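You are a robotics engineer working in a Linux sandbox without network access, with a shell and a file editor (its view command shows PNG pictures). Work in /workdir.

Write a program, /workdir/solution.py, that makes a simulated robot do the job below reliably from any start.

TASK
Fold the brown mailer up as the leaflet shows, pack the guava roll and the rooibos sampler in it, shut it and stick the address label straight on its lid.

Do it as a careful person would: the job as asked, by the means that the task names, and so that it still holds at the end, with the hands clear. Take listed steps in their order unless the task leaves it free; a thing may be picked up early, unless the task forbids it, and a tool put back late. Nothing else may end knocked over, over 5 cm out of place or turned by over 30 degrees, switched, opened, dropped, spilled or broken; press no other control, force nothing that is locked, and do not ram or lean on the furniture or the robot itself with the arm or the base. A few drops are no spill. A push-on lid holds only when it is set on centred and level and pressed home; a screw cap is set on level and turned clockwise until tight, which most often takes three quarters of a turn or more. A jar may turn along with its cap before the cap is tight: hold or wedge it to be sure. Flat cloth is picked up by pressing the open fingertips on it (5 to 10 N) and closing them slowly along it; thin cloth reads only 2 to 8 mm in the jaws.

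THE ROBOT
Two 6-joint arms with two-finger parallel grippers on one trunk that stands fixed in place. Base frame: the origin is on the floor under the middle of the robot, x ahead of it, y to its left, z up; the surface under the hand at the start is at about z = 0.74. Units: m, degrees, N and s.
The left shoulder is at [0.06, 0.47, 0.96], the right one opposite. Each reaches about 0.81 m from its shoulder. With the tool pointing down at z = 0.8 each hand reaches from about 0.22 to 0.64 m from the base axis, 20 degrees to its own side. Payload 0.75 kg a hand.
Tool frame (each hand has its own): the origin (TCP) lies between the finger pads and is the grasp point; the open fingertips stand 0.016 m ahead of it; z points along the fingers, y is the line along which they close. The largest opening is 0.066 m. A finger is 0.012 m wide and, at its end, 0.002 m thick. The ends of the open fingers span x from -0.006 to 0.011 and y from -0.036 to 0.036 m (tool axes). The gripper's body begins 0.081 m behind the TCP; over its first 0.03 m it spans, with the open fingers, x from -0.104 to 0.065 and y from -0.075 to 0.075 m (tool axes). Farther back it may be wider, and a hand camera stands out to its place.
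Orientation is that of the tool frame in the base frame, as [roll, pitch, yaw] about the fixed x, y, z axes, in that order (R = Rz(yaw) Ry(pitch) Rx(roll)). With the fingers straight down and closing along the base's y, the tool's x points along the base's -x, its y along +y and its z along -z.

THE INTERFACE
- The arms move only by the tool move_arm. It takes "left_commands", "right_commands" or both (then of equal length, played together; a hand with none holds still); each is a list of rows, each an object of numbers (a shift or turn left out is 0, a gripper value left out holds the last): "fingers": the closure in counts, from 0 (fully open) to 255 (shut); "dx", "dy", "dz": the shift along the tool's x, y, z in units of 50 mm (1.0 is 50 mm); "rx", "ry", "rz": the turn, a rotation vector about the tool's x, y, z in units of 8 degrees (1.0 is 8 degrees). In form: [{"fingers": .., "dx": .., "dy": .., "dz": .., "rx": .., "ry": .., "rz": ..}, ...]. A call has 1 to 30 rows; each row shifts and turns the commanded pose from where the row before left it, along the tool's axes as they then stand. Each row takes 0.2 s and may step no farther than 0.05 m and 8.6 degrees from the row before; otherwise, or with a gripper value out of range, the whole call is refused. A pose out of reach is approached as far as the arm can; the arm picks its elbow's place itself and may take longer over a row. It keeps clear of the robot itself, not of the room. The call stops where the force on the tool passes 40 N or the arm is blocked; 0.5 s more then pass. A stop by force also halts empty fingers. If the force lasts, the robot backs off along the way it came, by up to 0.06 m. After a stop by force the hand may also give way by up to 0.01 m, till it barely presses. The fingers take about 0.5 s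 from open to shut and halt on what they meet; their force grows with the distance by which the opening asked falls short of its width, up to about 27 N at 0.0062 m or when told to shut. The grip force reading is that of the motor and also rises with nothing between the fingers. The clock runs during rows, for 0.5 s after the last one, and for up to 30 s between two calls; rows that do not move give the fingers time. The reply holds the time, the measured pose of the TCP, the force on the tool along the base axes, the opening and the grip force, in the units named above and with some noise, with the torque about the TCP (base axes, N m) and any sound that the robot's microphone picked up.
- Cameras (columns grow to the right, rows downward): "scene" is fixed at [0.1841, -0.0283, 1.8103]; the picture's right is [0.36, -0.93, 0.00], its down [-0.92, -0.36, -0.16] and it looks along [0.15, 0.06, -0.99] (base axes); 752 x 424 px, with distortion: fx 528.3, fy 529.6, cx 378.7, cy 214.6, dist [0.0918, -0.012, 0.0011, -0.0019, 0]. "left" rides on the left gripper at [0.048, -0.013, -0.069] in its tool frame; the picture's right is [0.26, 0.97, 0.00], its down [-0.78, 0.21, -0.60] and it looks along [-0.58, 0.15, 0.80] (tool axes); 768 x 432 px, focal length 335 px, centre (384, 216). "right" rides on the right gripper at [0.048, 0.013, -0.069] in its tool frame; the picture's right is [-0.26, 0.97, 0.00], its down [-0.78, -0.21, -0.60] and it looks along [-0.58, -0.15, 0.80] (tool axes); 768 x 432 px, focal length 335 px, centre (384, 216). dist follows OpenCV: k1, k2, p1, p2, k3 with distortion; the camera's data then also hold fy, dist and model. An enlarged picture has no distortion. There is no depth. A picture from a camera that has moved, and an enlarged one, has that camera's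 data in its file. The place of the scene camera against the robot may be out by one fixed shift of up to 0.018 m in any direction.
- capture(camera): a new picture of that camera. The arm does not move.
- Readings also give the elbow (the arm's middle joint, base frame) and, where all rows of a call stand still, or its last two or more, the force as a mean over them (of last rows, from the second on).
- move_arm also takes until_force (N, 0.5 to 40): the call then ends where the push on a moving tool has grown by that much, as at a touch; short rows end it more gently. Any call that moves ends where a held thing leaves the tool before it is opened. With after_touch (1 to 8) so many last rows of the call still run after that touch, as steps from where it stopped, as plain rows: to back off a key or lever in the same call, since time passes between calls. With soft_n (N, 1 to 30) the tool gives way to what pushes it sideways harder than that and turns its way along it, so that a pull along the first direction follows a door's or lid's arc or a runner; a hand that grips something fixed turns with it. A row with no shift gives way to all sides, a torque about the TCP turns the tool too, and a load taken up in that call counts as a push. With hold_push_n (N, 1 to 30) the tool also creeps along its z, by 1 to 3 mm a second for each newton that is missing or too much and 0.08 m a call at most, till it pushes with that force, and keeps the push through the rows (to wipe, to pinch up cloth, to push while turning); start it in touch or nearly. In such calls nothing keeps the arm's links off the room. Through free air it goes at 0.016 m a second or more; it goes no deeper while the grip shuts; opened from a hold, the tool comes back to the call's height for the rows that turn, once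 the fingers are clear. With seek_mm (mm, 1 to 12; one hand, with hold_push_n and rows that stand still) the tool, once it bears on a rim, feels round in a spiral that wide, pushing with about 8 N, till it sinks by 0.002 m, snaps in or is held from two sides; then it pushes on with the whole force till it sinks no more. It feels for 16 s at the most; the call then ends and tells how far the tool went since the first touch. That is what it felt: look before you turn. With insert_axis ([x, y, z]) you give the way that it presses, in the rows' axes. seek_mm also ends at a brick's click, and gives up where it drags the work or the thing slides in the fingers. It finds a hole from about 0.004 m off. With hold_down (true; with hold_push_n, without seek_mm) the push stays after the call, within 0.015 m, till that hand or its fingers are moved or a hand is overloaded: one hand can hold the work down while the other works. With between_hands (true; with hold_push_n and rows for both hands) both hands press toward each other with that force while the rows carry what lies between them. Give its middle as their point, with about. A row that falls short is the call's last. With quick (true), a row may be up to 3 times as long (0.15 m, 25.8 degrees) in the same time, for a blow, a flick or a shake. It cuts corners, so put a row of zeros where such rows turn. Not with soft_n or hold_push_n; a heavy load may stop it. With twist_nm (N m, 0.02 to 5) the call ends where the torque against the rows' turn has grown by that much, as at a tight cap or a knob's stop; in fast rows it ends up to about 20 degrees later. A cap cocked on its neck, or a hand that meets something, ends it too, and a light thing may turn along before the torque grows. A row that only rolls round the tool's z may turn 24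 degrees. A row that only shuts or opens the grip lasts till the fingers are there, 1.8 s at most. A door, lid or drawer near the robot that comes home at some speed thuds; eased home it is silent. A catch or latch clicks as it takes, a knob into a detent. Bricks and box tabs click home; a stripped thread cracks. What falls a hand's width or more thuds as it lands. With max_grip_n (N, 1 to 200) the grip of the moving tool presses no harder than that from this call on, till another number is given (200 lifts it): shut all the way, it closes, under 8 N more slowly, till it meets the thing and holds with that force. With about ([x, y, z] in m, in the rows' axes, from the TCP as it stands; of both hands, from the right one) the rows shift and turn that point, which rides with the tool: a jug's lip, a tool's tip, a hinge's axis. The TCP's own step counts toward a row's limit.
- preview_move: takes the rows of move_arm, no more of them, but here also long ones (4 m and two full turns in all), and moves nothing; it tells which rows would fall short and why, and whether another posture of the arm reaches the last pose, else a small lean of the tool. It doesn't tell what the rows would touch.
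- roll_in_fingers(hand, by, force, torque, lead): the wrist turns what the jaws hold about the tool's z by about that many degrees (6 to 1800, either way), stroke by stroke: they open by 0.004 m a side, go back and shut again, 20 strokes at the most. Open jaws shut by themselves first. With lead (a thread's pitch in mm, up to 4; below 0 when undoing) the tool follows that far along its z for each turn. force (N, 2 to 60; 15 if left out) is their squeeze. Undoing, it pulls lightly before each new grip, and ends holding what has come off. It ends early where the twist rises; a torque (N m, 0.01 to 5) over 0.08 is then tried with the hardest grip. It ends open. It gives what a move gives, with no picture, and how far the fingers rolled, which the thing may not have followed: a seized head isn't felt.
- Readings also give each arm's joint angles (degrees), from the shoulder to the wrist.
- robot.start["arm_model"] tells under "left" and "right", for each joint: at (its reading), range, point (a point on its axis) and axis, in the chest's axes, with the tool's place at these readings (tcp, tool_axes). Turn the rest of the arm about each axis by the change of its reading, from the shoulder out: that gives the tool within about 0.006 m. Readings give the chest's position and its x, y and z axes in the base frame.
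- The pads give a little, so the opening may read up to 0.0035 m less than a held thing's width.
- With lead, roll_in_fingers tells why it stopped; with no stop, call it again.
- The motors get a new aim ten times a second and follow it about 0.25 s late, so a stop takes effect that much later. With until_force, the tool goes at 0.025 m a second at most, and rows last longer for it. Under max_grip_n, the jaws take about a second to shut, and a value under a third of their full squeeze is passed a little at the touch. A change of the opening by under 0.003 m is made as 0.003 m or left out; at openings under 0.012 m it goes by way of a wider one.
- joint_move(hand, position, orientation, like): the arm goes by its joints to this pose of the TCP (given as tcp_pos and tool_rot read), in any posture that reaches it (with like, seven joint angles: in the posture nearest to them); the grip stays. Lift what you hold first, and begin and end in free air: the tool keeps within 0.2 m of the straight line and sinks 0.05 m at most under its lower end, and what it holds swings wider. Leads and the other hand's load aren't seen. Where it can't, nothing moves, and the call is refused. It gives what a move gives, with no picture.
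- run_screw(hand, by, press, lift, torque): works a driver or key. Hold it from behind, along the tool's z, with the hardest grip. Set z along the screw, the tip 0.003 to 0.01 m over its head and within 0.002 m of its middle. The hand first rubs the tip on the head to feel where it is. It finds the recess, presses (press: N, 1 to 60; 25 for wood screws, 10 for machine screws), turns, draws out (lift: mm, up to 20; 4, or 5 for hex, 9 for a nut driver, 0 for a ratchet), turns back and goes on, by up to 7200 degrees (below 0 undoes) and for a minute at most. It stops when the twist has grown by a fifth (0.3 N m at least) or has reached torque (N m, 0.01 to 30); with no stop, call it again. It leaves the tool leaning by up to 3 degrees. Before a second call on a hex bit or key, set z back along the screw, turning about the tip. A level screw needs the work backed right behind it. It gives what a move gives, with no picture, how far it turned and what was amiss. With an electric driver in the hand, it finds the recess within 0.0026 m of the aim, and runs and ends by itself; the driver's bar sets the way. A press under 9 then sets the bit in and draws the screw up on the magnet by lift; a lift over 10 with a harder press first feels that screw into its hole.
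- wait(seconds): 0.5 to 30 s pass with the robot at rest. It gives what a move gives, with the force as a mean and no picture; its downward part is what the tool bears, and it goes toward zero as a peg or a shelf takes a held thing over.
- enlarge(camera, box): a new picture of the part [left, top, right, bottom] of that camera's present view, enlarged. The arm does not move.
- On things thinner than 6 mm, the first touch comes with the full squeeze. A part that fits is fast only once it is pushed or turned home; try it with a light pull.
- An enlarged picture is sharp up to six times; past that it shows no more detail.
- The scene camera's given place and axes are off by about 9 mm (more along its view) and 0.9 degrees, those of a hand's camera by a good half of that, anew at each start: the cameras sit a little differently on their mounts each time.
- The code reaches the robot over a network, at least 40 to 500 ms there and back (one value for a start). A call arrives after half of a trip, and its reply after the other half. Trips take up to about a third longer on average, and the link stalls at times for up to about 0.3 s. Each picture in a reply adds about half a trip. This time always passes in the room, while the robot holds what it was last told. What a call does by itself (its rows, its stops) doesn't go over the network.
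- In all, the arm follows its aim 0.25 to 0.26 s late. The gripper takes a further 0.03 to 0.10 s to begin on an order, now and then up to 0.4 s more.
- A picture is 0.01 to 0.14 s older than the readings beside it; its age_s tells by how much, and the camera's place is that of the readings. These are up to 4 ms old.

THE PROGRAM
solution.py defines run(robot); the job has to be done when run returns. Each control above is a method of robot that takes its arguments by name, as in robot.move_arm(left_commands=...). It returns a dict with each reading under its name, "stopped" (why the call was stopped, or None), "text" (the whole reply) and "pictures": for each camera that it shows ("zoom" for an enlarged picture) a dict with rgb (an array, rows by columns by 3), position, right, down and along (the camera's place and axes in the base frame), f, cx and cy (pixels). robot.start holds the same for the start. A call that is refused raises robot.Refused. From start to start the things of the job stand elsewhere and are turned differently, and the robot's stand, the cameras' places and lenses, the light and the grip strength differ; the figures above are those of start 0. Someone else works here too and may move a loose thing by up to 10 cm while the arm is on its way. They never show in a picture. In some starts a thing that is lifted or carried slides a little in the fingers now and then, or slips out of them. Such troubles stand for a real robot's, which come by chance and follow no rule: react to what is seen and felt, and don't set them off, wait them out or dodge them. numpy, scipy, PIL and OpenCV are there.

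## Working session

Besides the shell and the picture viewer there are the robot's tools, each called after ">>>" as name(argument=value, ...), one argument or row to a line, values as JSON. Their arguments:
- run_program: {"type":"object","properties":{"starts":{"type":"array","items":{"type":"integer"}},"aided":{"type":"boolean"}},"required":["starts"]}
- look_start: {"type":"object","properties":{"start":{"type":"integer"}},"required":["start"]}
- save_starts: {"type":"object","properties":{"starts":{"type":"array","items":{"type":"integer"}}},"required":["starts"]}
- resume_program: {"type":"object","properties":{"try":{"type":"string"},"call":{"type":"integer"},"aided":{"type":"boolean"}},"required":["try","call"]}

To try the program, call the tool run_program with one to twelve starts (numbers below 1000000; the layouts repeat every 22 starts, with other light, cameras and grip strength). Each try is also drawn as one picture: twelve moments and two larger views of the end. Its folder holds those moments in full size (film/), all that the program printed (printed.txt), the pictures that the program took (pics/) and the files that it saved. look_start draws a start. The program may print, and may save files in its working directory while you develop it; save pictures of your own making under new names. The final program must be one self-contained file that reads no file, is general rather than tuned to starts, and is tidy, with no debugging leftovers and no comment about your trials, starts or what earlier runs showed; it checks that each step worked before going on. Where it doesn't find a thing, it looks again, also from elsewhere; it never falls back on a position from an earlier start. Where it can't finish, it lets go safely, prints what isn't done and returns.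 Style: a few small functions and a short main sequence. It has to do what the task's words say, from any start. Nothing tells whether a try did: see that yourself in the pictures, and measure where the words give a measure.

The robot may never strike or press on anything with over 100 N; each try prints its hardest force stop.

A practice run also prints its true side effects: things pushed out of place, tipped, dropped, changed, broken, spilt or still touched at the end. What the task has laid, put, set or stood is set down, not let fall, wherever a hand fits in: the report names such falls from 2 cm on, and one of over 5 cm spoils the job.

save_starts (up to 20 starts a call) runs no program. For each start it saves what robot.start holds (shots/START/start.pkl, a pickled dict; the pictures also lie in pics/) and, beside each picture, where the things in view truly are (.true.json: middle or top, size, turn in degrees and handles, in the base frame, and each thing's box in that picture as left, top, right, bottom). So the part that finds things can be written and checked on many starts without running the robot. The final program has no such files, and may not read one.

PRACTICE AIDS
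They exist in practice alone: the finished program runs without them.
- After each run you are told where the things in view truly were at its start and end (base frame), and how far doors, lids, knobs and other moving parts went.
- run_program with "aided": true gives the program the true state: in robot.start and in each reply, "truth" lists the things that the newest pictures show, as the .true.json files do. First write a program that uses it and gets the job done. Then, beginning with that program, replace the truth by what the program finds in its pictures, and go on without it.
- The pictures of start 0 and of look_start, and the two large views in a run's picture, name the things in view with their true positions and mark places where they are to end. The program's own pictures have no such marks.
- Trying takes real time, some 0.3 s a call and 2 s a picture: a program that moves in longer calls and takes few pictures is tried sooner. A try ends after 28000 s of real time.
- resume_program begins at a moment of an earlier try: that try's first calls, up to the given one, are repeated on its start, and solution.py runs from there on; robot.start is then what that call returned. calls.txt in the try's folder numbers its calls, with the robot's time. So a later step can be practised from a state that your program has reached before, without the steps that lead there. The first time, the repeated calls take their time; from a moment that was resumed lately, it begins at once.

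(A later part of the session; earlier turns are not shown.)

```bash
cd /workdir && wc -l src/*.py && cat src/a_geometry.py src/b_arms.py src/c_mailer.py
```

```text
  144 src/a_geometry.py
  207 src/b_arms.py
   59 src/c_mailer.py
  216 src/d_seeing.py
   57 src/e_calibration.py
  227 src/f_bench.py
  366 src/g_folding.py
  164 src/h_packing.py
   92 src/i_label.py
   54 src/z_main.py
 1586 total
"""Fold the mailer, pack it, shut it and label it.

Lengths are millimetres, angles degrees, poses 4x4 matrices. The world frame is the robot's
base frame raised to the table top. The mailer's frame has its origin under the middle of its
floor, with u to its right, v toward its lid and w up.
"""
from contextlib import suppress
from copy import copy
from itertools import product

import cv2
import numpy as np
from scipy.ndimage import map_coordinates
from scipy.optimize import least_squares
from scipy.spatial.transform import Rotation

TABLE = np.array([0.0, 0.0, 740.0])
X, Y, Z = np.eye(3)
LEFT, RIGHT = -1, 1
FRONT, BACK = -1, 1
SIDES = LEFT, RIGHT
TIP = np.array([4.2, 0.0, 15.5])  # the end of the shut fingers, in the tool's frame


class Trouble(Exception):
    """A step did not go as planned."""


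class Slip(Trouble):
    """Something has left the fingers."""


# ---------------------------------------------------------------- geometry

def vec(*parts):
    return np.array(parts, float)


def unit(v):
    return np.asarray(v, float) / np.linalg.norm(v)


def sin(degrees):
    return np.sin(np.radians(degrees))


def cos(degrees):
    return np.cos(np.radians(degrees))


def wrap(degrees, period=360):
    return (degrees + period / 2) % period - period / 2


def spin(rotation_vector):
    return cv2.Rodrigues(np.radians(np.asarray(rotation_vector, float)))[0]


def spin_of(R):
    return Rotation.from_matrix(R).as_rotvec(degrees=True)


def pose(p=(0, 0, 0), R=np.eye(3)):
    T = np.eye(4)
    T[:3, :3], T[:3, 3] = R, p
    return T


def flat_pose(x, y, yaw):
    return pose((x, y, 0), spin(Z * yaw))


def nudge(x):
    """The pose given by a shift and a rotation vector."""
    return pose(x[:3], spin(x[3:6]))


def nudge_of(T):
    return np.r_[T[:3, 3], spin_of(T[:3, :3])]


def yaw_of(T):
    return np.degrees(np.arctan2(T[1, 0], T[0, 0]))


def inverse(T):
    return pose(-T[:3, :3].T @ T[:3, 3], T[:3, :3].T)


def carry(T, points):
    return np.asarray(points, float) @ T[:3, :3].T + T[:3, 3]


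def turned_about(pivot, rotation_vector):
    return pose(pivot, spin(rotation_vector)) @ pose(-pivot)


def moved(T, waypoint):
    """A waypoint is a pose of the TCP, or such a pose and the gap between the fingers."""
    return (T @ waypoint[0], waypoint[1]) if isinstance(waypoint, tuple) else T @ waypoint


def apart(A, B):
    """How far two poses differ, a degree counting as two millimetres."""
    return np.linalg.norm(nudge_of(inverse(A) @ B) * np.repeat([1, 2], 3))


def between(A, B, share):
    turn = spin_of(A[:3, :3].T @ B[:3, :3])
    return pose(A[:3, 3] + share * (B[:3, 3] - A[:3, 3]), A[:3, :3] @ spin(share * turn))


def steps_between(A, B, stride, swing):
    far = np.linalg.norm(B[:3, 3] - A[:3, 3]) / stride
    round_ = np.linalg.norm(spin_of(A[:3, :3].T @ B[:3, :3])) / swing
    return int(max(1, np.ceil(far), np.ceil(round_)))


def tool_axes(pointing, camera_side):
    z = unit(pointing)
    y = unit(np.cross(z, camera_side))
    return np.stack([np.cross(y, z), y, z], 1)


def heading(azimuth):
    return vec(cos(azimuth), sin(azimuth), 0)


def level_jaws(azimuth, tilt):
    """Fingers leaning from straight down toward the azimuth, side by side, camera below."""
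    return tool_axes(heading(azimuth) * sin(tilt) - Z * cos(tilt), -heading(azimuth) * cos(tilt) - Z * sin(tilt))


def stacked_jaws(azimuth, tilt, camera_side):
    """Fingers leaning toward the azimuth, one ahead of the other."""
    pointing = heading(azimuth) * sin(tilt) - Z * cos(tilt)
    across = heading(azimuth + 90)
    return tool_axes(pointing, across * np.sign(across @ camera_side))


def tip_at(point, R, gap=0, finger=Z):
    """TCP pose with a fingertip at the point: of jaws open by gap, the one on the side `finger`."""
    tip = TIP + Y * gap / 2 * np.sign(R[:, 1] @ finger)
    return pose(np.asarray(point, float) - R @ tip, R)
# ---------------------------------------------------------------- arms

OPEN = 66.0
BODY_FRONT = 190  # x of the edge of the plate that the arms stand on
JOINT_RANGE = np.array([[-173, -102, 20, -173, -103, -173], [173, 68, 176, 173, 124, 173]])
STIFFNESS = vec(160, 250, 350, 68, 50, 10) * 1000 * np.pi / 180  # N mm a degree


class Arm:
    """Kinematics of one arm, and how its true pose differs from its readings."""

    def __init__(self, side):
        self.side = side
        self.name = "left" if side == LEFT else "right"
        self.shoulder = vec(60, -470 * side, 220)
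        self.joint_errors = np.zeros((3, 6))
        self.base = np.eye(4)
        self.mount = self.told_mount = self.tip_rays = None
        self.command = self.goal = None
        self.sense = np.zeros(6)
        self.gap = OPEN

    def chain(self, q):
        """A point on each joint, the joints' axes, and the TCP's pose."""
        R = spin(Z * self.side * q[0])
        axes = [Z * self.side, R[:, 1], R[:, 1]]
        R = R @ spin(Y * q[1])
        elbow = self.shoulder + R @ vec(59.55, 0, 300)
        R = R @ spin(Y * (q[2] - 90)) @ spin(X * self.side * q[3])
        wrist = elbow + R[:, 0] * 300
        axes += [R[:, 0] * self.side, R[:, 1]]
        R = R @ spin(Y * q[4]) @ spin(X * self.side * q[5])
        axes.append(R[:, 0] * self.side)
        tcp = pose(wrist + R[:, 0] * 199.7, R @ spin(Y * 90))
        return np.array([self.shoulder] * 2 + [elbow] * 2 + [wrist] * 2), np.array(axes), tcp

    def solve(self, T):
        """Joint angles, elbow up, for a pose of the TCP."""
        upper, crank = np.hypot(300, 59.55), np.arctan2(59.55, 300)
        w = T[:3, 3] - T[:3, 2] * 199.7 - self.shoulder
        span = min(np.linalg.norm(w), upper + 299.9)
        azimuth, rise = np.arctan2(w[1], w[0]), np.arcsin(w[2] / span)
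        first = rise + np.arccos((upper ** 2 + span ** 2 - 300 ** 2) / (2 * upper * span))
        second = rise - np.arccos((300 ** 2 + span ** 2 - upper ** 2) / (600 * span))
        out = heading(np.degrees(azimuth))
        forearm, across = out * np.cos(second) + Z * np.sin(second), np.cross(Z, out)
        z, y = T[:3, 2], T[:3, 1]
        bend_axis = unit(np.cross(forearm, z))
        q = np.degrees([azimuth, np.pi / 2 - first - crank, first - second + crank,
                        np.arctan2(z @ across, -z @ np.cross(forearm, across)), np.arccos(z @ forearm),
                        np.arctan2(np.cross(bend_axis, y) @ z, bend_axis @ y)])
        return q * [self.side, 1, 1, self.side, 1, self.side]

    def reading_errors(self, q):
        return np.sum(self.joint_errors * [np.ones(6), sin(2 * q), cos(2 * q)], 0)

    def readings_at(self, T):
        q = self.solve(inverse(self.base) @ T)
        return q - self.reading_errors(q - self.joint_errors[0])

    def joints_for(self, T):
        """The readings at which the TCP truly has this pose; at arm's length the hand leans back to get there."""
        tip = carry(T, TIP)
        axis = unit(np.cross(self.shoulder + 200 * Z - tip, T[:3, 2]))
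        for lean in np.arange(0, 25, 0.2):
            q = self.readings_at(turned_about(tip, axis * lean) @ T)
            if q[1] < 65 and q[2] > 37:
                break
        if np.any(q < JOINT_RANGE[0]) or np.any(q > JOINT_RANGE[1]):
            raise Trouble(f"a pose is out of the {self.name} arm's reach")
        return q

    def true_pose(self, q):
        return self.base @ self.chain(q + self.reading_errors(q))[2]

    def weight_torques(self, q):
        points, axes, tcp = self.chain(q)
        shoulder, elbow, wrist = points[::2]
        masses = [(0.79, (shoulder + elbow) / 2), (0.32, elbow + 0.35 * (wrist - elbow)),
                  (0.41, elbow + 0.83 * (wrist - elbow)), (0.115, wrist + 47 * tcp[:3, 2]),
                  (0.6, wrist + 110 * tcp[:3, 2] - 25 * tcp[:3, 0])]
        return [sum(np.cross(c - points[j], -Z * 0.00981 * m) @ axes[j] for m, c in masses[j - 1:]) for j in (1, 3)]

    def command_for(self, q, before, push):
        """The pose to command so that, despite friction and sag, the joints get to q and exert the push."""
        self.sense = np.clip(self.sense + (q - before) / 0.15, -1, 1)
        lead = np.zeros(6)
        if push is not None:
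            points, axes, tcp = self.chain(q)
            lead = np.cross(axes, tcp[:3, 3] + 15 * tcp[:3, 2] - points) @ push / STIFFNESS
            if push[2]:
                self.sense = vec(0, np.sign(lead[1]), 0, 0, 0, 0)
        shoulder, roll = self.weight_torques(q)
        lead += vec(0, 0.72 - 0.18 * shoulder, -0.23 * (self.side == RIGHT), 1.5 * roll, 0, 0)
        lead += vec(0.18, 0.47 + 0.095 * shoulder, 0.47, 0.2, 0.28, 0.2) * self.sense
        return self.chain(q + lead)[2]


def row_between(A, B):
    step = inverse(A) @ B
    values = np.r_[step[:3, 3] / 50, spin_of(step[:3, :3]) / 8]
    return dict(zip(("dx", "dy", "dz", "rx", "ry", "rz"), map(float, values)))


def counts(gap):
    return int(round(np.clip(255 * (1 - gap / OPEN), 0, 255)))


class Rig:
    """Both arms, moved along true poses of their TCPs."""

    def __init__(self, robot):
        self.robot = robot
        self.reply = robot.start
        self.clicks = 0
        self.arms = {side: Arm(side) for side in (LEFT, RIGHT)}
        for side in self.arms:
            self.rebase(side)

    def read(self, side, what):
        return np.array(self.reply[f"{self.arms[side].name}_{what}"])

    def read_pose(self, side):
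        R = Rotation.from_euler("xyz", self.read(side, "tool_rot"), degrees=True).as_matrix()
        return pose(self.read(side, "tcp_pos") * 1000 - TABLE, R)

    def joints(self, side):
        return self.read(side, "joint angles")[[0, 1, 3, 4, 5, 6]]

    def where(self, side):
        arm, q = self.arms[side], self.joints(side)
        return pose(self.read_pose(side)[:3, 3] - arm.chain(q)[2][:3, 3]) @ arm.true_pose(q)

    def opening(self, side):
        return 1000 * float(self.read(side, "opening"))

    def rebase(self, side):
        self.arms[side].command, self.arms[side].goal = self.read_pose(side), self.where(side)

    def track(self, ways, stride, swing):
        """Cuts each hand's waypoints (pose, or pose and gap) into equally many short steps."""
        tracks = {side: [(self.arms[side].goal, self.arms[side].gap)] for side in ways}
        for i in range(max(map(len, ways.values()))):
            legs = {}
            for side, way in ways.items():
                end = way[min(i, len(way) - 1)]
                legs[side] = tracks[side][-1] + (end if isinstance(end, tuple) else (end, tracks[side][-1][1]))
            n = max(steps_between(A, B, stride, swing) for A, _, B, _ in legs.values())
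            for side, (A, a, B, b) in legs.items():
                tracks[side] += [(between(A, B, k / n), a + (b - a) * k / n) for k in range(1, n + 1)]
        return tracks

    def move(self, ways, stride=30, swing=7, push=None, rest=0, **options):
        """Moves the hands named in ways through their waypoints; push is a force to exert, or one for each hand."""
        tracks = self.track(ways, stride, swing)
        pushes = push if isinstance(push, dict) else dict.fromkeys(ways, push)
        joints = {side: [self.arms[side].joints_for(T) for T, _ in tracks[side]] for side in ways}
        if any(np.abs(np.diff(q, axis=0)).max() > 60 for q in joints.values()):
            raise Trouble("a wrist would have to swing round on the way")
        rows = {side: [] for side in ways}
        for i in range(1, len(next(iter(tracks.values())))):
            aims = {side: self.arms[side].command_for(joints[side][i], joints[side][i - 1], pushes[side]) for side in ways}
            n = max(steps_between(self.arms[side].command, aims[side], 49, 8.5) for side in ways)
            for side in ways:
                arm = self.arms[side]
                poses = [between(arm.command, aims[side], k / n) for k in range(n + 1)]
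                rows[side] += [row_between(A, B) for A, B in zip(poses, poses[1:])]
                rows[side][-n]["fingers"] = counts(tracks[side][i][1])
                arm.command, (arm.goal, arm.gap) = aims[side], tracks[side][i]
        self.play({side: rows[side] + [{}] * rest for side in ways}, **options)

    def swing(self, ends):
        """Takes hands to these poses through free air, with each joint turning evenly."""
        ways = {}
        for side, end in ends.items():
            arm = self.arms[side]
            T, gap = end if isinstance(end, tuple) else (end, arm.gap)
            ways[side] = arm.joints_for(arm.goal), arm.joints_for(T), gap
        n = int(max(np.max(np.abs(b - a) / [4, 4, 4, 6, 6, 7]) for a, b, _ in ways.values())) + 1
        self.move({side: [(self.arms[side].true_pose(q), gap) for q in np.linspace(a, b, n + 1)[1:]]
                   for side, (a, b, gap) in ways.items()}, stride=60, swing=12)
        for side in ends:
            self.settle(side, 4.5)

    def settle(self, side, tolerance=0):
        """Notes, in free air, how far the hand has come to rest off its goal, so that later moves make up for it."""
        arm = self.arms[side]
        aim = arm.true_pose(arm.joints_for(arm.goal))
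        if apart(aim, self.where(side)) > tolerance:
            arm.command = between(aim, self.where(side), 0.7) @ inverse(aim) @ arm.command

    def play(self, rows, **options):
        for k in range(0, len(next(iter(rows.values()))), 30):
            batch = {self.arms[side].name + "_commands": rows[side][k:k + 30] for side in rows}
            self.reply = self.robot.move_arm(**batch, **options)
            self.clicks += "click" in self.reply["text"]
            if self.reply["stopped"]:
                for side in rows:
                    self.rebase(side)
                raise (Slip if "left the tool" in self.reply["stopped"] else Trouble)(self.reply["stopped"])

    def jaws(self, side, gap, **options):
        self.arms[side].gap = gap
        self.play({side: [{"fingers": counts(gap)}]}, **options)

    def wait(self, seconds):
        self.reply = self.robot.wait(seconds=seconds)
# ---------------------------------------------------------------- the mailer

def mirrored(half):
    return half + [(-u, v) for u, v in half[::-1]]


def mailer_panels():
    """name: (parent, a point on its crease, the way it points when flat, outline when flat)."""
    panels = {
        "floor": (None, (0, 0), (1, 0), mirrored([(93.3, -56.6), (93.3, 56.6)])),
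        ("wall", FRONT): ("floor", (0, -56.6), (0, -1),
                          mirrored([(3, -105.9), (8, -108.6), (11, -115.9), (90, -115.9), (90, -56.6)])),
        ("wall", BACK): ("floor", (0, 56.6), (0, 1), mirrored([(90, 56.6), (90, 115.6)])),
        "lid": (("wall", BACK), (0, 115.6), (0, 1), mirrored([(82.3, 115.6), (82.3, 225.1)])),
        "flap": ("lid", (0, 225.1), (0, 1),
                 mirrored([(77.5, 225.1), (77.5, 256.5), (75.8, 264.8), (71.1, 271.9), (64, 276.6), (55.5, 278.3)])),
    }
    ear = [(90, 60.3), (139, 60.3), (143, 64), (143, 98), (118.5, 112), (90, 113.5)]
    wing = [(82.3, 116.8), (94, 120), (103, 126), (113, 135.5), (122.5, 148.5), (132.3, 165), (132.3, 201.5),
            (82.3, 219)]
    inner = [(159.2, -54), (216.8, -51.3), (216.8, -40), (219.6, -38.5), (219.6, -21), (216.8, -19.5)]
    for s in (LEFT, RIGHT):
        def add(name, parent, outline, end=1):
            points = [(s * u, end * v) for u, v in outline][::s * end]
            panels[name] = (parent, (s * outline[0][0], 0), (s, 0), points)
        for end in (FRONT, BACK):
            add(("ear", s, end), ("wall", end), ear, end)
        add(("wing", s), "lid", wing)
        add(("outer", s), "floor", [(93.3, -58.2), (152.4, -58.2), (152.4, 58.2), (93.3, 58.2)])
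        add(("top", s), ("outer", s), [(152.4, -54.2), (159.2, -54.2), (159.2, 54.2), (152.4, 54.2)])
        add(("inner", s), ("top", s), inner + [(u, -v) for u, v in inner[::-1]])
    return panels


PANELS = mailer_panels()
CARD = 2.2


def panel_poses(angles):
    """For each panel, the pose that takes it from the flat blank to where these crease angles put it."""
    poses = {None: np.eye(4)}
    for name, (parent, crease, way, _) in PANELS.items():
        poses[name] = poses[parent] @ turned_about(vec(*crease, CARD / 2), vec(way[1], -way[0], 0) * angles.get(name, 0))
    return poses


def mailer_solids(angles):
    poses = panel_poses(angles)
    return [(poses[name], np.array(outline), CARD) for name, (_, _, _, outline) in PANELS.items()]


def block(length, width, foot, top):
    outline = vec(length, width) / 2 * [(1, -1), (1, 1), (-1, 1), (-1, -1)]
    return [(pose(Z * foot), outline, top - foot)]


def placed(T, solids):
    """A solid is a prism: its pose, its anticlockwise outline and its thickness."""
    return [(T @ S, outline, thickness) for S, outline, thickness in solids]
```

```bash
cd /workdir && cat src/f_bench.py
```

```text
# ---------------------------------------------------------------- the bench

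def inward(side, azimuth, tilt):
    """Level jaws leaning in from one side of the mailer; a positive azimuth points toward its back."""
    return level_jaws(90 + side * (90 - azimuth), tilt)


def stance(side, u, v, w, azimuth, tilt, roll):
    return tip_at((side * u, v, w), inward(side, azimuth, tilt) @ spin(Z * side * roll))


AHEAD = flat_pose(330, 0, -90)
PARKED = (500, -60, 270, 70, 0, 0)
STANDBY = (255, -20, 160, 10, 10, 0)
LOOKOUTS = [(400, -90, 270, 55, 0, 0), (480, 20, 250, 0, 0, 0), (300, -60, 230, 100, 0, 0), (200, -20, 230, 30, 0, 0)]
FIRST_SURVEY = [(150, 40, 190, 0, 0, 0), (30, -40, 120, 0, 15, -90), (30, 60, 110, 2, 35, 90),
                (110, 80, 175, 0, 72, 180), (170, -10, 100, 20, 10, 0)]
SECOND_SURVEY = [(170, 120, 110, -15, 20, 0), (90, 130, 130, 0, 0, 68), (110, 120, 170, 0, 68, 170),
                 (50, 10, 140, 60, 35, 180), (60, 30, 90, 10, 10, -80), (200, 40, 70, 5, 25, 0)]


def clearance(points, at, room):
    """How far the points stay out of some rectangles (u, u, v, v) round a mailer at that pose."""
    u, v, _ = carry(inverse(at), points).T
    return min(np.max([u0 - u, u - u1, v0 - v, v - v1], 0).min() for u0, u1, v0, v1 in room)


class Thing:
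    """A loose thing: the hand on whose side it lies, its parts (looks, solids) and the turns it may have."""

    def __init__(self, name, side, parts, turns):
        self.name, self.side, self.parts, self.turns = name, side, parts, turns

    def rim(self, at):
        """Points round its footprint."""
        T, outline, _ = self.parts[-1][1][0]
        points = np.linspace(outline, np.roll(outline, 1, 0), 8).reshape(-1, 2)
        return carry(at @ T, np.c_[points, np.zeros(len(points))])


class Bench(Rig):
    """The arms and what is known of the things before them. Poses are in the mailer's frame unless one is given."""

    def __init__(self, robot):
        super().__init__(robot)
        self.cameras = {name: View(picture, np.ones(3, np.float32)) for name, picture in robot.start["pictures"].items()}
        self.scene = self.cameras["scene"]
        for side, arm in self.arms.items():
            arm.mount = arm.told_mount = inverse(self.read_pose(side)) @ self.cameras[arm.name].pose
        self.box = AHEAD
        self.angles = {}
        self.places = {}
        self.sightings, self.blanks = [], []

    def go(self, ways, frame=None, **options):
        ways = {side: way if isinstance(way, list) else [way] for side, way in ways.items()}
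        self.move({side: [self.in_world(end, frame) for end in way] for side, way in ways.items()}, **options)

    def guide(self, ways, **options):
        """Like go, for jaws that are astride something which may lose touch with them."""
        for ends in zip(*ways.values()):
            for _ in range(3):
                with suppress(Slip):
                    self.go(dict(zip(ways, ends)), **options)
                    break

    def fly(self, ends, frame=None):
        self.swing({side: self.in_world(end, frame) for side, end in ends.items()})

    def in_world(self, end, frame):
        return moved(self.box if frame is None else frame, end)

    def press(self, side, point, R, force, gap=0):
        """Sets the fingertips gently on a point and leaves them pressing there; returns the push that this takes."""
        at, push = tip_at(point + Z, R), 0 * Z
        self.go({side: [(pose(11 * Z - 35 * R[:, 2]) @ at, gap), pose(8 * Z) @ at]})
        self.settle(side, 3)
        self.go({side: at}, stride=3)
        for _ in range(5):
            lacking = force - self.read(side, "wrist_force")[2]
            if abs(lacking) < 3 and push.any():
                break
            push = push - Z * min(lacking, 12)
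            self.go({side: at}, push=push)
        return push

    def rub_up(self, side, before, beyond, rising, inward):
        """Slides a finger pad along the table into a flap's edge and, pushing on, lifts that edge by friction."""
        self.go({side: pose(10 * Z) @ before}, rest=1)
        self.settle(side)
        self.go({side: pose(-2 * Z) @ before}, stride=4)
        self.go({side: pose(-2 * Z) @ beyond}, stride=6)
        off = carry(inverse(self.box) @ self.where(side), TIP) - carry(rising[0], TIP)
        self.go({side: [pose(off * (X + Y)) @ T for T in rising[1:]]}, stride=5, push=8 * self.box[:3, :3] @ inward)

    def lift(self, side, height):
        self.move({side: [pose(Z * height) @ self.arms[side].goal]})

    def expect_grip(self, side, least, most, what):
        if not least < self.opening(side) < most:
            raise Trouble(f"the fingers do not have {what}")

    def stand_by(self, *sides):
        self.fly({side: (stance(side, *STANDBY), OPEN) for side in sides}, flat_pose(*self.box[:2, 3], -90))

    def let_go(self, side):
        """Eases off, frees whatever the hand holds and draws it back along its fingers."""
        arm = self.arms[side]
        self.move({side: [arm.goal]})
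        if arm.gap < self.opening(side) - 1:
            self.jaws(side, min(OPEN, self.opening(side) + 25), max_grip_n=200)
        if carry(arm.goal, TIP)[2] < 150:
            self.move({side: [arm.goal @ pose(-75 * Z)]}, stride=15)
        self.stand_by(side)

    def hand_view(self, side):
        arm = self.arms[side]
        view = View(self.robot.capture(camera=arm.name)["pictures"][arm.name], self.cameras[arm.name].gain)
        view.pose = self.where(side) @ arm.mount
        return view

    def scene_view(self, at, length, width):
        """The scene camera's picture of so much of the table round `at`."""
        corners = self.scene.project(carry(at, vec(length, width, 200) / 2 * list(product((-1, 1), (-1, 1), (0, 1)))))
        size = vec(*self.scene.rgb.shape[1::-1])
        low = np.clip(corners.min(0), 0, size - 60)
        box = [int(edge) for edge in (*low, *np.clip(corners.max(0), low + 60, size))]
        view = View(self.robot.enlarge(camera="scene", box=box)["pictures"]["zoom"], self.scene.gain)
        view.pose = self.scene.pose
        return view

    def spot_blank(self):
        view = self.scene_view(AHEAD @ pose(95 * Y), 720, 560)
        balance([view])
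        at = search([view], [(card_looks, BLANK)], AHEAD, (150, 250), range(-70, 71, 4), 10)
        at, seen = refine([view], card_looks, BLANK, at)
        if seen < 0.15:
            raise Trouble("the mailer is not to be seen")
        return view, at

    def survey(self, stances):
        """Calibrates arms and cameras on the flat blank, by looking at it from several sides."""
        self.fly({side: (stance(side, *PARKED), OPEN) for side in SIDES}, AHEAD)
        _, self.box = self.spot_blank()
        shots = []
        for side in SIDES:
            for numbers in stances:
                self.fly({side: stance(side, *numbers)}, pose(Y * self.box[1, 3] / 3) @ AHEAD)
                shots.append((side, self.hand_view(side), self.arms[side].solve(self.read_pose(side))))
            balance([view for s, view, _ in shots if s == side])
            self.fly({side: stance(side, *PARKED)}, AHEAD)
        view, at = self.spot_blank()
        if apart(at, self.box) > 5:
            raise Trouble("the mailer has been moved")
        self.calibrate(shots)
        self.scene.pose = self.box @ sight_camera([view], card_looks, BLANK, at, (15, 0.8))[0]

    def calibrate(self, shots):
        self.blanks.append(self.box)
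        for rough in (True, False):
            fresh = []
            for side, view, q in shots:
                view.pose, near = self.arms[side].true_pose(q) @ self.arms[side].mount, self.blanks[-1]
                if rough and not self.sightings:
                    near = search([view], [(card_looks, BLANK)], near, (70, 70), range(-9, 10, 3), 7)
                sighting = sight_blank(view, near, reaches=(14, 10, 6, 4, 2) if rough else (5, 3, 2, 1.5))
                fresh.append((side, q, len(self.blanks) - 1, *sighting))
            self.blanks, misfits = adjust(self.arms, self.sightings + fresh, self.blanks)
            for side, arm in self.arms.items():
                arm.tip_rays = sight_fingers([view for s, view, _ in shots if s == side], arm.mount)
                arm.goal = self.where(side)
        if np.percentile(misfits, 85) > 5:
            raise Trouble("the cameras do not agree on the mailer")
        self.sightings += fresh
        self.box = self.blanks[-1]

    def look(self, states=()):
        """Updates the mailer's pose and the angles of its creases; states are ways in which some of them may stand."""
        views = [self.hand_view(side) for side in SIDES] + [self.scene_view(self.box @ pose(50 * Y), 560, 460)]
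        fits = []
        for span, turns in ((24, range(-6, 7, 3)), (140, range(-40, 41, 4))):
            near = search(views, [(card_looks, mailer_solids(self.angles))], self.box, (span, span), turns, 6)
            fits.append(fit_mailer(views, near, self.angles, states))
            box, angles, seen = max(fits, key=lambda found: found[2])
            if seen > 0.8:
                break
        if seen < 0.55:
            raise Trouble("the mailer is not to be made out")
        self.box, self.angles = box, angles
        return seen

    def spot(self, thing, around, span, *more_views, least=0.45):
        """Tells whether the thing is seen within span of that pose, and notes its place if so."""
        views = [self.hand_view(thing.side), *more_views]
        at, seen = refine(views, *thing.parts[0], search(views, thing.parts, around, span, thing.turns, 6))
        if seen > least:
            self.places[thing] = at
        return seen > least

    def find(self, thing):
        """Looks for a thing all over its hand's side of the table, from one place after another."""
        half = AHEAD @ pose((thing.side * 260, 80, 0))
        for numbers in LOOKOUTS:
            self.fly({thing.side: (stance(thing.side, *numbers), OPEN)}, AHEAD)
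            if self.spot(thing, half, (230, 350), self.scene_view(half, 760, 540)):
                return self.places[thing]
        raise Trouble(f"the {thing.name} is not to be seen")

    def clear_place(self, x, least, most, room):
        """A place for the mailer, at x and a y between the limits, where nothing lies in the room that it needs."""
        rims = np.vstack([thing.rim(at) for thing, at in self.places.items()])

        def merit(y):
            return min(clearance(rims, flat_pose(x, y, -90), room), 20) - abs(y - (least + most) / 2) / 20

        return flat_pose(x, max(range(least, most + 1, 5), key=merit), -90)

    def shove(self, side, point, way, lean):
        """Pushes with shut fingers at a point (in the world) by the vector `way`, the hand leaning ahead of them."""
        ahead, across = unit(way), np.cross(Z, way)
        R = tool_axes(-Z * cos(lean) - ahead * sin(lean), across * (across @ (self.arms[side].shoulder - point)))
        behind, after = (tip_at(point - ahead * gap, R) for gap in (10 + lean / 3, 5 + lean / 5))
        self.swing({side: (pose(110 * Z) @ behind, 0)})
        self.move({side: [pose(20 * Z) @ behind]}, stride=15, rest=1)
        self.settle(side)
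        self.move({side: [behind, pose(way) @ after]}, stride=4, rest=1)
        self.move({side: [pose(way - 10 * ahead) @ after, pose(way - 10 * ahead + 110 * Z) @ after]})
```

```bash
cd /workdir && cat src/h_packing.py src/i_label.py src/z_main.py
```

```text
# ---------------------------------------------------------------- packing and shutting

GUAVA = Thing("guava roll", LEFT, [(green_looks, block(125, 40, 0, 17))], range(0, 180, 6))
ROOIBOS = Thing("rooibos sampler", LEFT, [(red_looks, block(95, 46, 0, 18))], range(0, 180, 6))


def shove_pack(b, thing, way):
    at, half = b.places[thing], thing.rim(np.eye(4)).max(0)[:2]
    radius = 1 / np.max(np.abs(unit(way) @ at[:3, :2]) / half)
    b.shove(LEFT, at[:3, 3] - unit(way) * (radius + 4) + 9 * Z, way, 28)
    return b.find(thing)


def pick_up(b, thing, width):
    """Takes a pack by its long sides, looking at it again on the way down."""
    at = b.find(thing)
    if at[0, 3] < BODY_FRONT + 75:
        way = unit(X + at[:3, 1] * at[0, 1])
        at = shove_pack(b, thing, way / way[0] * (BODY_FRONT + 92 - at[0, 3]))
    camera_side = at[:3, 0] * np.sign(at[:3, 0] @ (b.arms[LEFT].shoulder - at[:3, 3]))

    def over(back, height):
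        along = b.places[thing][:3, 0] * np.sign(b.places[thing][:3, 0] @ camera_side)
        return tip_at(b.places[thing][:3, 3] + back * along + height * Z, tool_axes(-Z, along))

    for back, height in ((50, 120), (10, 45)):
        b.swing({LEFT: over(back, height)})
        at = b.places[thing]
        if not b.spot(thing, at, (30, 30)):
            raise Trouble(f"the {thing.name} has been moved")
    b.move({LEFT: [over(0, 25)]}, rest=1)
    b.settle(LEFT)
    b.move({LEFT: [over(0, 6)]}, stride=6)
    b.jaws(LEFT, 0, max_grip_n=6)
    b.expect_grip(LEFT, width - 7, width + 5, f"the {thing.name}")


def pack(b, thing, width, v, level, tilt):
    """Lays a pack in the tray at this level, with the hand leaning clear of the lid."""
    down = turned_about(vec(0, v - width / 2, level), X * tilt) @ tip_at((0, v, level + 6), tool_axes(-Z, -X))
    beside, above = (pose((u, front, 90 - level)) @ down for u, front in ((-130, -45), (0, -30)))

    def seen_in_tray():
        b.go({LEFT: (between(above, beside, 0.35), OPEN)}, stride=15)
        seen = b.spot(thing, b.box @ pose(level * Z), (42, 30), least=0.3)
        b.go({LEFT: beside})
        b.stand_by(LEFT)
        return seen

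    b.look()
    if thing not in b.places:
        b.fly({LEFT: beside})
        if seen_in_tray():
            return
    pick_up(b, thing, width)
    del b.places[thing]
    b.lift(LEFT, 90)
    b.move({LEFT: [tip_at(carry(b.box, (-250, -20, 96)), b.arms[LEFT].goal[:3, :3])]})
    b.fly({LEFT: beside})
    b.go({LEFT: above})
    b.go({LEFT: [pose((0, -14, 45)) @ down, pose((0, -3, 12)) @ down]}, stride=15, rest=1)
    b.settle(LEFT)
    b.go({LEFT: down}, stride=4)
    b.expect_grip(LEFT, width - 7, width + 5, f"the {thing.name}")
    b.jaws(LEFT, width + 9, max_grip_n=200)
    b.go({LEFT: [pose((0, -8, 25)) @ down, above]}, stride=15)
    if not seen_in_tray():
        raise Trouble(f"the {thing.name} is not in the mailer")


def lid_frame(lid):
    """The lid's crease, with z along the lid when it has come so far forward from upright."""
    return pose((0, 56.6, 60.5), spin(X * lid))


def at_lid(side, u, front, gap, yaw=0, lid=0):
    """A hand reaching in from the side, its front finger so far before the lid."""
    dip = np.interp(u, (45, 70, 150), (10, 30, 40))
    R = spin(Z * side * yaw) @ tool_axes(-side * X * cos(dip) - Z * sin(dip), Z)
    return lid_frame(lid) @ tip_at((side * u, -front, 68), R, gap, -Y), gap


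def at_wing(side, angle, gap, yaw=0, ahead=-2, lid=0):
    """The front finger behind a wing that is folded by this angle, or so far ahead of it."""
    out, _, front = arc((82.3, 0, 0), X, angle, 40, -ahead)
    return at_lid(side, out, front, gap, yaw, lid)


def hold_lid(b):
    """Pinches the lid from the left, and turns the mailer square by it."""
    b.fly({LEFT: at_lid(LEFT, 165, 14, 34)})
    b.go({LEFT: at_lid(LEFT, 49, 14, 28)}, stride=15)
    b.jaws(LEFT, 0)
    b.expect_grip(LEFT, 1, 12, "the lid")
    b.box = flat_pose(b.box[0, 3], np.clip(b.box[1, 3], *PACKING_STAGE[1:3]), -90)
    b.go({LEFT: at_lid(LEFT, 49, 0, 0)}, stride=8, swing=2)
    b.look()


def fold_flap(b):
    """Folds the flap far down with the right hand, ahead by what the lid yields."""
    def behind(angle, ahead, azimuth):
        return tip_at(arc((0, 56.6, 170), Y, 90 + angle, 43, -ahead), inward(RIGHT, azimuth, 48))

    start, end = behind(-20, -4, -15), behind(85, -4, 0)
    b.fly({RIGHT: (pose((30, 15, 40)) @ start, 0)})
    b.go({RIGHT: start})
    sweep = [(0, 20, -15), (25, 24, -12), (50, 22, -6), (80, 19, 0), (110, 18, 10), (138, 16, 20)]
    b.go({RIGHT: [behind(*numbers) for numbers in sweep]}, stride=10)
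    b.wait(8)
    b.go({RIGHT: [behind(120, -4, 10), end, pose((150, 0, 15)) @ end]})
    b.angles["flap"] = 80
    b.look(any_angle("flap"))
    if b.angles["flap"] < 68:
        raise Trouble("the flap is not folded")


def pinch_wing_flat(b, side):
    sweep = [(5, 50, 15, 10), (30, 60, 13, 16), (60, 64, 10, 12), (90, 58, 5, 6), (120, 42, 0, 0), (150, 24), (176, 0)]
    b.go({side: at_wing(side, -25, 40, 15)})
    b.go({side: [at_wing(side, *numbers) for numbers in sweep]}, stride=8, rest=1)
    b.expect_grip(side, 4, 12, "the wing folded against the lid")


def fold_lid_edges(b):
    """Folds the flap and both wings, and creases the lid's hinge while the wings are held."""
    b.look()
    hold_lid(b)
    if b.angles.get("flap", 0) < 68:
        fold_flap(b)
    b.fly({RIGHT: at_lid(RIGHT, 160, -18, 40, 15)})
    pinch_wing_flat(b, RIGHT)
    b.jaws(LEFT, 28)
    b.go({LEFT: [at_lid(LEFT, 150, 14, 28), at_lid(LEFT, 150, -18, 40, 15)]})
    pinch_wing_flat(b, LEFT)
    b.go({s: [at_wing(s, 176, 0, lid=lid) for lid in (15, 30, 45, 58)] for s in SIDES}, swing=4)
    b.wait(14)
    b.go({s: at_wing(s, 176, 0, lid=28) for s in SIDES}, swing=4)
    ease = [(52, 22, 30), (58, 40, 50), (66, 54, OPEN), (100, 54, OPEN), (150, 50, OPEN)]
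    b.go({s: [at_lid(s, *numbers, lid=28) for numbers in ease] for s in SIDES}, stride=10)
    b.angles.update({"lid": 30, ("wing", LEFT): 102, ("wing", RIGHT): 102})
    b.stand_by(*SIDES)


def shut_lid(b):
    """Straddles the fold between lid and flap, steers the flap in behind the front wall and presses the lid home."""
    def astride(lid, lean, gap):
        R = spin(X * (lid + lean - 90)) @ inward(RIGHT, 0, 35)
        return tip_at(carry(lid_frame(lid), (15, 1.5, 59.5)), R, gap, Y), gap

    b.look()
    b.fly({RIGHT: moved(pose((100, 10, 30)), astride(22, 35, OPEN))})
    b.go({RIGHT: [moved(pose((0, 15, 25)), astride(22, 35, OPEN)), astride(22, 35, OPEN)]}, rest=1)
    b.settle(RIGHT)
    tuck = [(32, 30, OPEN), (48, 29, 62), (53, 35, 48), (56, 38, 39), (65, 38, 39), (74, 38, 39), (78, 14, OPEN),
            (84, 6, OPEN), (91, 0, OPEN)]
    b.guide({RIGHT: [astride(*numbers) for numbers in tuck]}, stride=5, swing=4)
    b.go({RIGHT: astride(91, 0, OPEN)}, push=-15 * Z, rest=2)
    b.angles["lid"] = 90
    b.lift(RIGHT, 50)
    b.stand_by(RIGHT)
    b.look(any_angle("lid"))
    if b.angles["lid"] + b.angles[BACK_WALL] < 172:
        raise Trouble("the lid does not stay shut")
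# ---------------------------------------------------------------- the label

LABEL = Thing("address label", RIGHT, [(white_looks, block(60, 82, 75, 75.2)),
                                       (dark_looks, placed(pose(42 * Y), block(120, 118, 0, 75)))], range(-48, 49, 6))
DABBING = inward(LEFT, -10, 35)
LAID_LABEL = Thing("address label", LEFT, [(pale_looks, block(60, 82, 60.5, 60.7))], range(-32, 33, 4))


def label_plane(v, height, pitch=26):
    return pose((0, v, height), spin(-X * pitch))


def label_grip(v, height, gap, pitch=72, off=(0, 0, 0)):
    """Fingers pitched down toward the label's front end, the nearer one's tip at v; off is the label's slip in them."""
    fingers = tip_at((0, 0, 0), tool_axes(Y, X), gap, -Z)
    return label_plane(v, height, pitch) @ inverse(flat_pose(*off)) @ fingers, gap


def hanging_label(at, droop):
    """A label that is held by its front end, as strips each of which droops a little more."""
    strips = []
    for _ in range(4):
        strips += placed(at @ pose(-10.25 * Y), block(60, 20.5, 0, 0.2))
        at = at @ pose(R=spin(-X * droop)) @ pose(20.5 * Y)
    return strips


def peel_label(b):
    """Turns up the end of the label that overhangs its feeder, pinches it and peels the label off."""
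    at = b.find(LABEL)
    lacking = BODY_FRONT + 45 - carry(at, -41 * Y)[0]
    if lacking > 8:
        b.shove(RIGHT, carry(at, (-46, -17, 58)), at[:3, 1] * min(lacking + 12, 48), 0)
        at = b.find(LABEL)
    b.fly({RIGHT: moved(pose(40 * X), label_grip(-45, 135, OPEN))}, at)
    if not b.spot(LABEL, at, (30, 30)):
        raise Trouble("the label has been moved")
    at = b.places[LABEL]
    b.go({RIGHT: [label_grip(-48, 95, 60), label_grip(-48, 75, 60)]}, at, stride=10, rest=1)
    b.settle(RIGHT)
    pinch = [(-48, 63, 60), (-36, 63, 60), (-31, 75, 50), (-27, 83, 30), (-26, 85, 0)]
    b.go({RIGHT: [label_grip(*numbers) for numbers in pinch]}, at, stride=3, rest=2)
    b.go({RIGHT: [label_grip(-18, 112, 0), label_grip(5, 160, 0)]}, at, stride=5)


def label_on_lid(b):
    """The label's pose in the mailer's frame."""
    if not b.spot(LAID_LABEL, b.box, (42, 30), b.scene_view(b.box, 260, 200), least=0.35):
        raise Trouble("the label is not on the lid")
    return inverse(b.box) @ b.places[LAID_LABEL]


def label_slip(b):
    """Holds the label over the lid and sees how it sits in the fingers: its shift and its turn."""
    b.go({RIGHT: label_grip(-20, 135, 0, 26)}, stride=15, rest=1)
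    b.settle(RIGHT)
    b.fly({LEFT: stance(LEFT, 110, 25, 190, 0, 0, 0)})
    b.go({RIGHT: label_grip(-20, 125, 0, 26)}, stride=5, rest=2)
    views = [b.hand_view(LEFT), b.scene_view(b.box, 260, 200)]
    held = b.where(RIGHT) @ inverse(label_grip(0, 0, 0, 0)[0])
    x, _, seen = fit(views, pale_looks, lambda x: hanging_label(held @ flat_pose(*x[:3]), 5 + x[3]), (8, 8, 8, 4), 3)
    if seen < 0.5:
        raise Trouble("the fingers do not have the label")
    return x[:3]


def dab(b, places):
    """Presses the label onto the lid at these places along it, and stays on the last."""
    for v in places:
        b.go({LEFT: [pose(10 * Z) @ inverse(b.box) @ b.arms[LEFT].goal, tip_at((0, v, 70), DABBING)]}, stride=15)
        b.go({LEFT: tip_at((0, v, 60), DABBING)}, stride=3, push=-5 * Z)


def stick_label(b):
    b.look()
    if LAID_LABEL not in b.places:
        peel_label(b)
        off = label_slip(b)
        b.go({RIGHT: [label_grip(v, height, 0, 26, off) for v, height in ((-16, 92), (-19, 78), (-21, 66))]}, stride=3)
        label_on_lid(b)
        b.fly({LEFT: (tip_at((-40, 30, 110), DABBING), 0)})
        dab(b, (34, 23, 12))
        b.go({RIGHT: label_grip(-21, 66, 16, 26, off)}, rest=1)
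        b.guide({RIGHT: [label_grip(-45, 70, 16, 26, off), label_grip(-62, 85, 16, 26, off)]}, stride=3)
        b.lift(RIGHT, 70)
        b.stand_by(RIGHT)
        b.look()
    dab(b, (2, -8, -18, -27, -36))
    b.let_go(LEFT)
    b.look()
    if abs(yaw_of(label_on_lid(b))) > 6:
        raise Trouble("the label is askew")
# ---------------------------------------------------------------- the job

def make_room(b):
    """Finds the loose things, and pushes a pack aside where it lies in the way of the folding."""
    b.find(LABEL)
    for thing in (GUAVA, ROOIBOS):
        rim = thing.rim(b.find(thing))
        free = [aside for aside in range(0, 300, 5)
                if all(clearance(rim + aside * Y, flat_pose(x, y, -90), room) > 3
                       for x, y, _, room in (FLAT_STAGE, SIDE_STAGE[LEFT]))]
        if free and free[0] > 0:
            shove_pack(b, thing, (free[0] + 15) * Y)


STEPS = [
    ("find the mailer", Bench.survey, FIRST_SURVEY),
    ("find the other things and make room", make_room),
    ("lay the mailer square", square_up),
    ("measure the mailer", Bench.survey, SECOND_SURVEY),
    ("raise the back wall", raise_back_wall),
    ("raise the front wall", raise_front_wall),
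    ("fold the left side", fold_side, LEFT),
    ("make room on the right", shift, SIDE_STAGE[RIGHT]),
    ("fold the right side", fold_side, RIGHT),
    ("set the tray between the hands", shift, PACKING_STAGE),
    ("pack the guava roll", pack, GUAVA, 40, 9, 3, 19),
    ("pack the rooibos sampler", pack, ROOIBOS, 46, 16, 20, 23),
    ("fold the flap and the wings", fold_lid_edges),
    ("shut the lid", shut_lid),
    ("stick the label on", stick_label),
]


def attempt(b, what, step, *details):
    """Tries a step up to four times, with the hands drawn clear after each failure."""
    for _ in range(4):
        try:
            step(b, *details)
            return True
        except (Trouble, b.robot.Refused) as trouble:
            print(f"Trying to {what}: {trouble}")
        for side in SIDES:
            with suppress(Trouble, b.robot.Refused):
                b.let_go(side)
    return False


def run(robot):
    bench = Bench(robot)
    for done, step in enumerate(STEPS):
        if not attempt(bench, *step):
            print("Not done:", "; ".join(what for what, *_ in STEPS[done:]))
            return
    print("The mailer is folded, packed, shut and labelled.")
```

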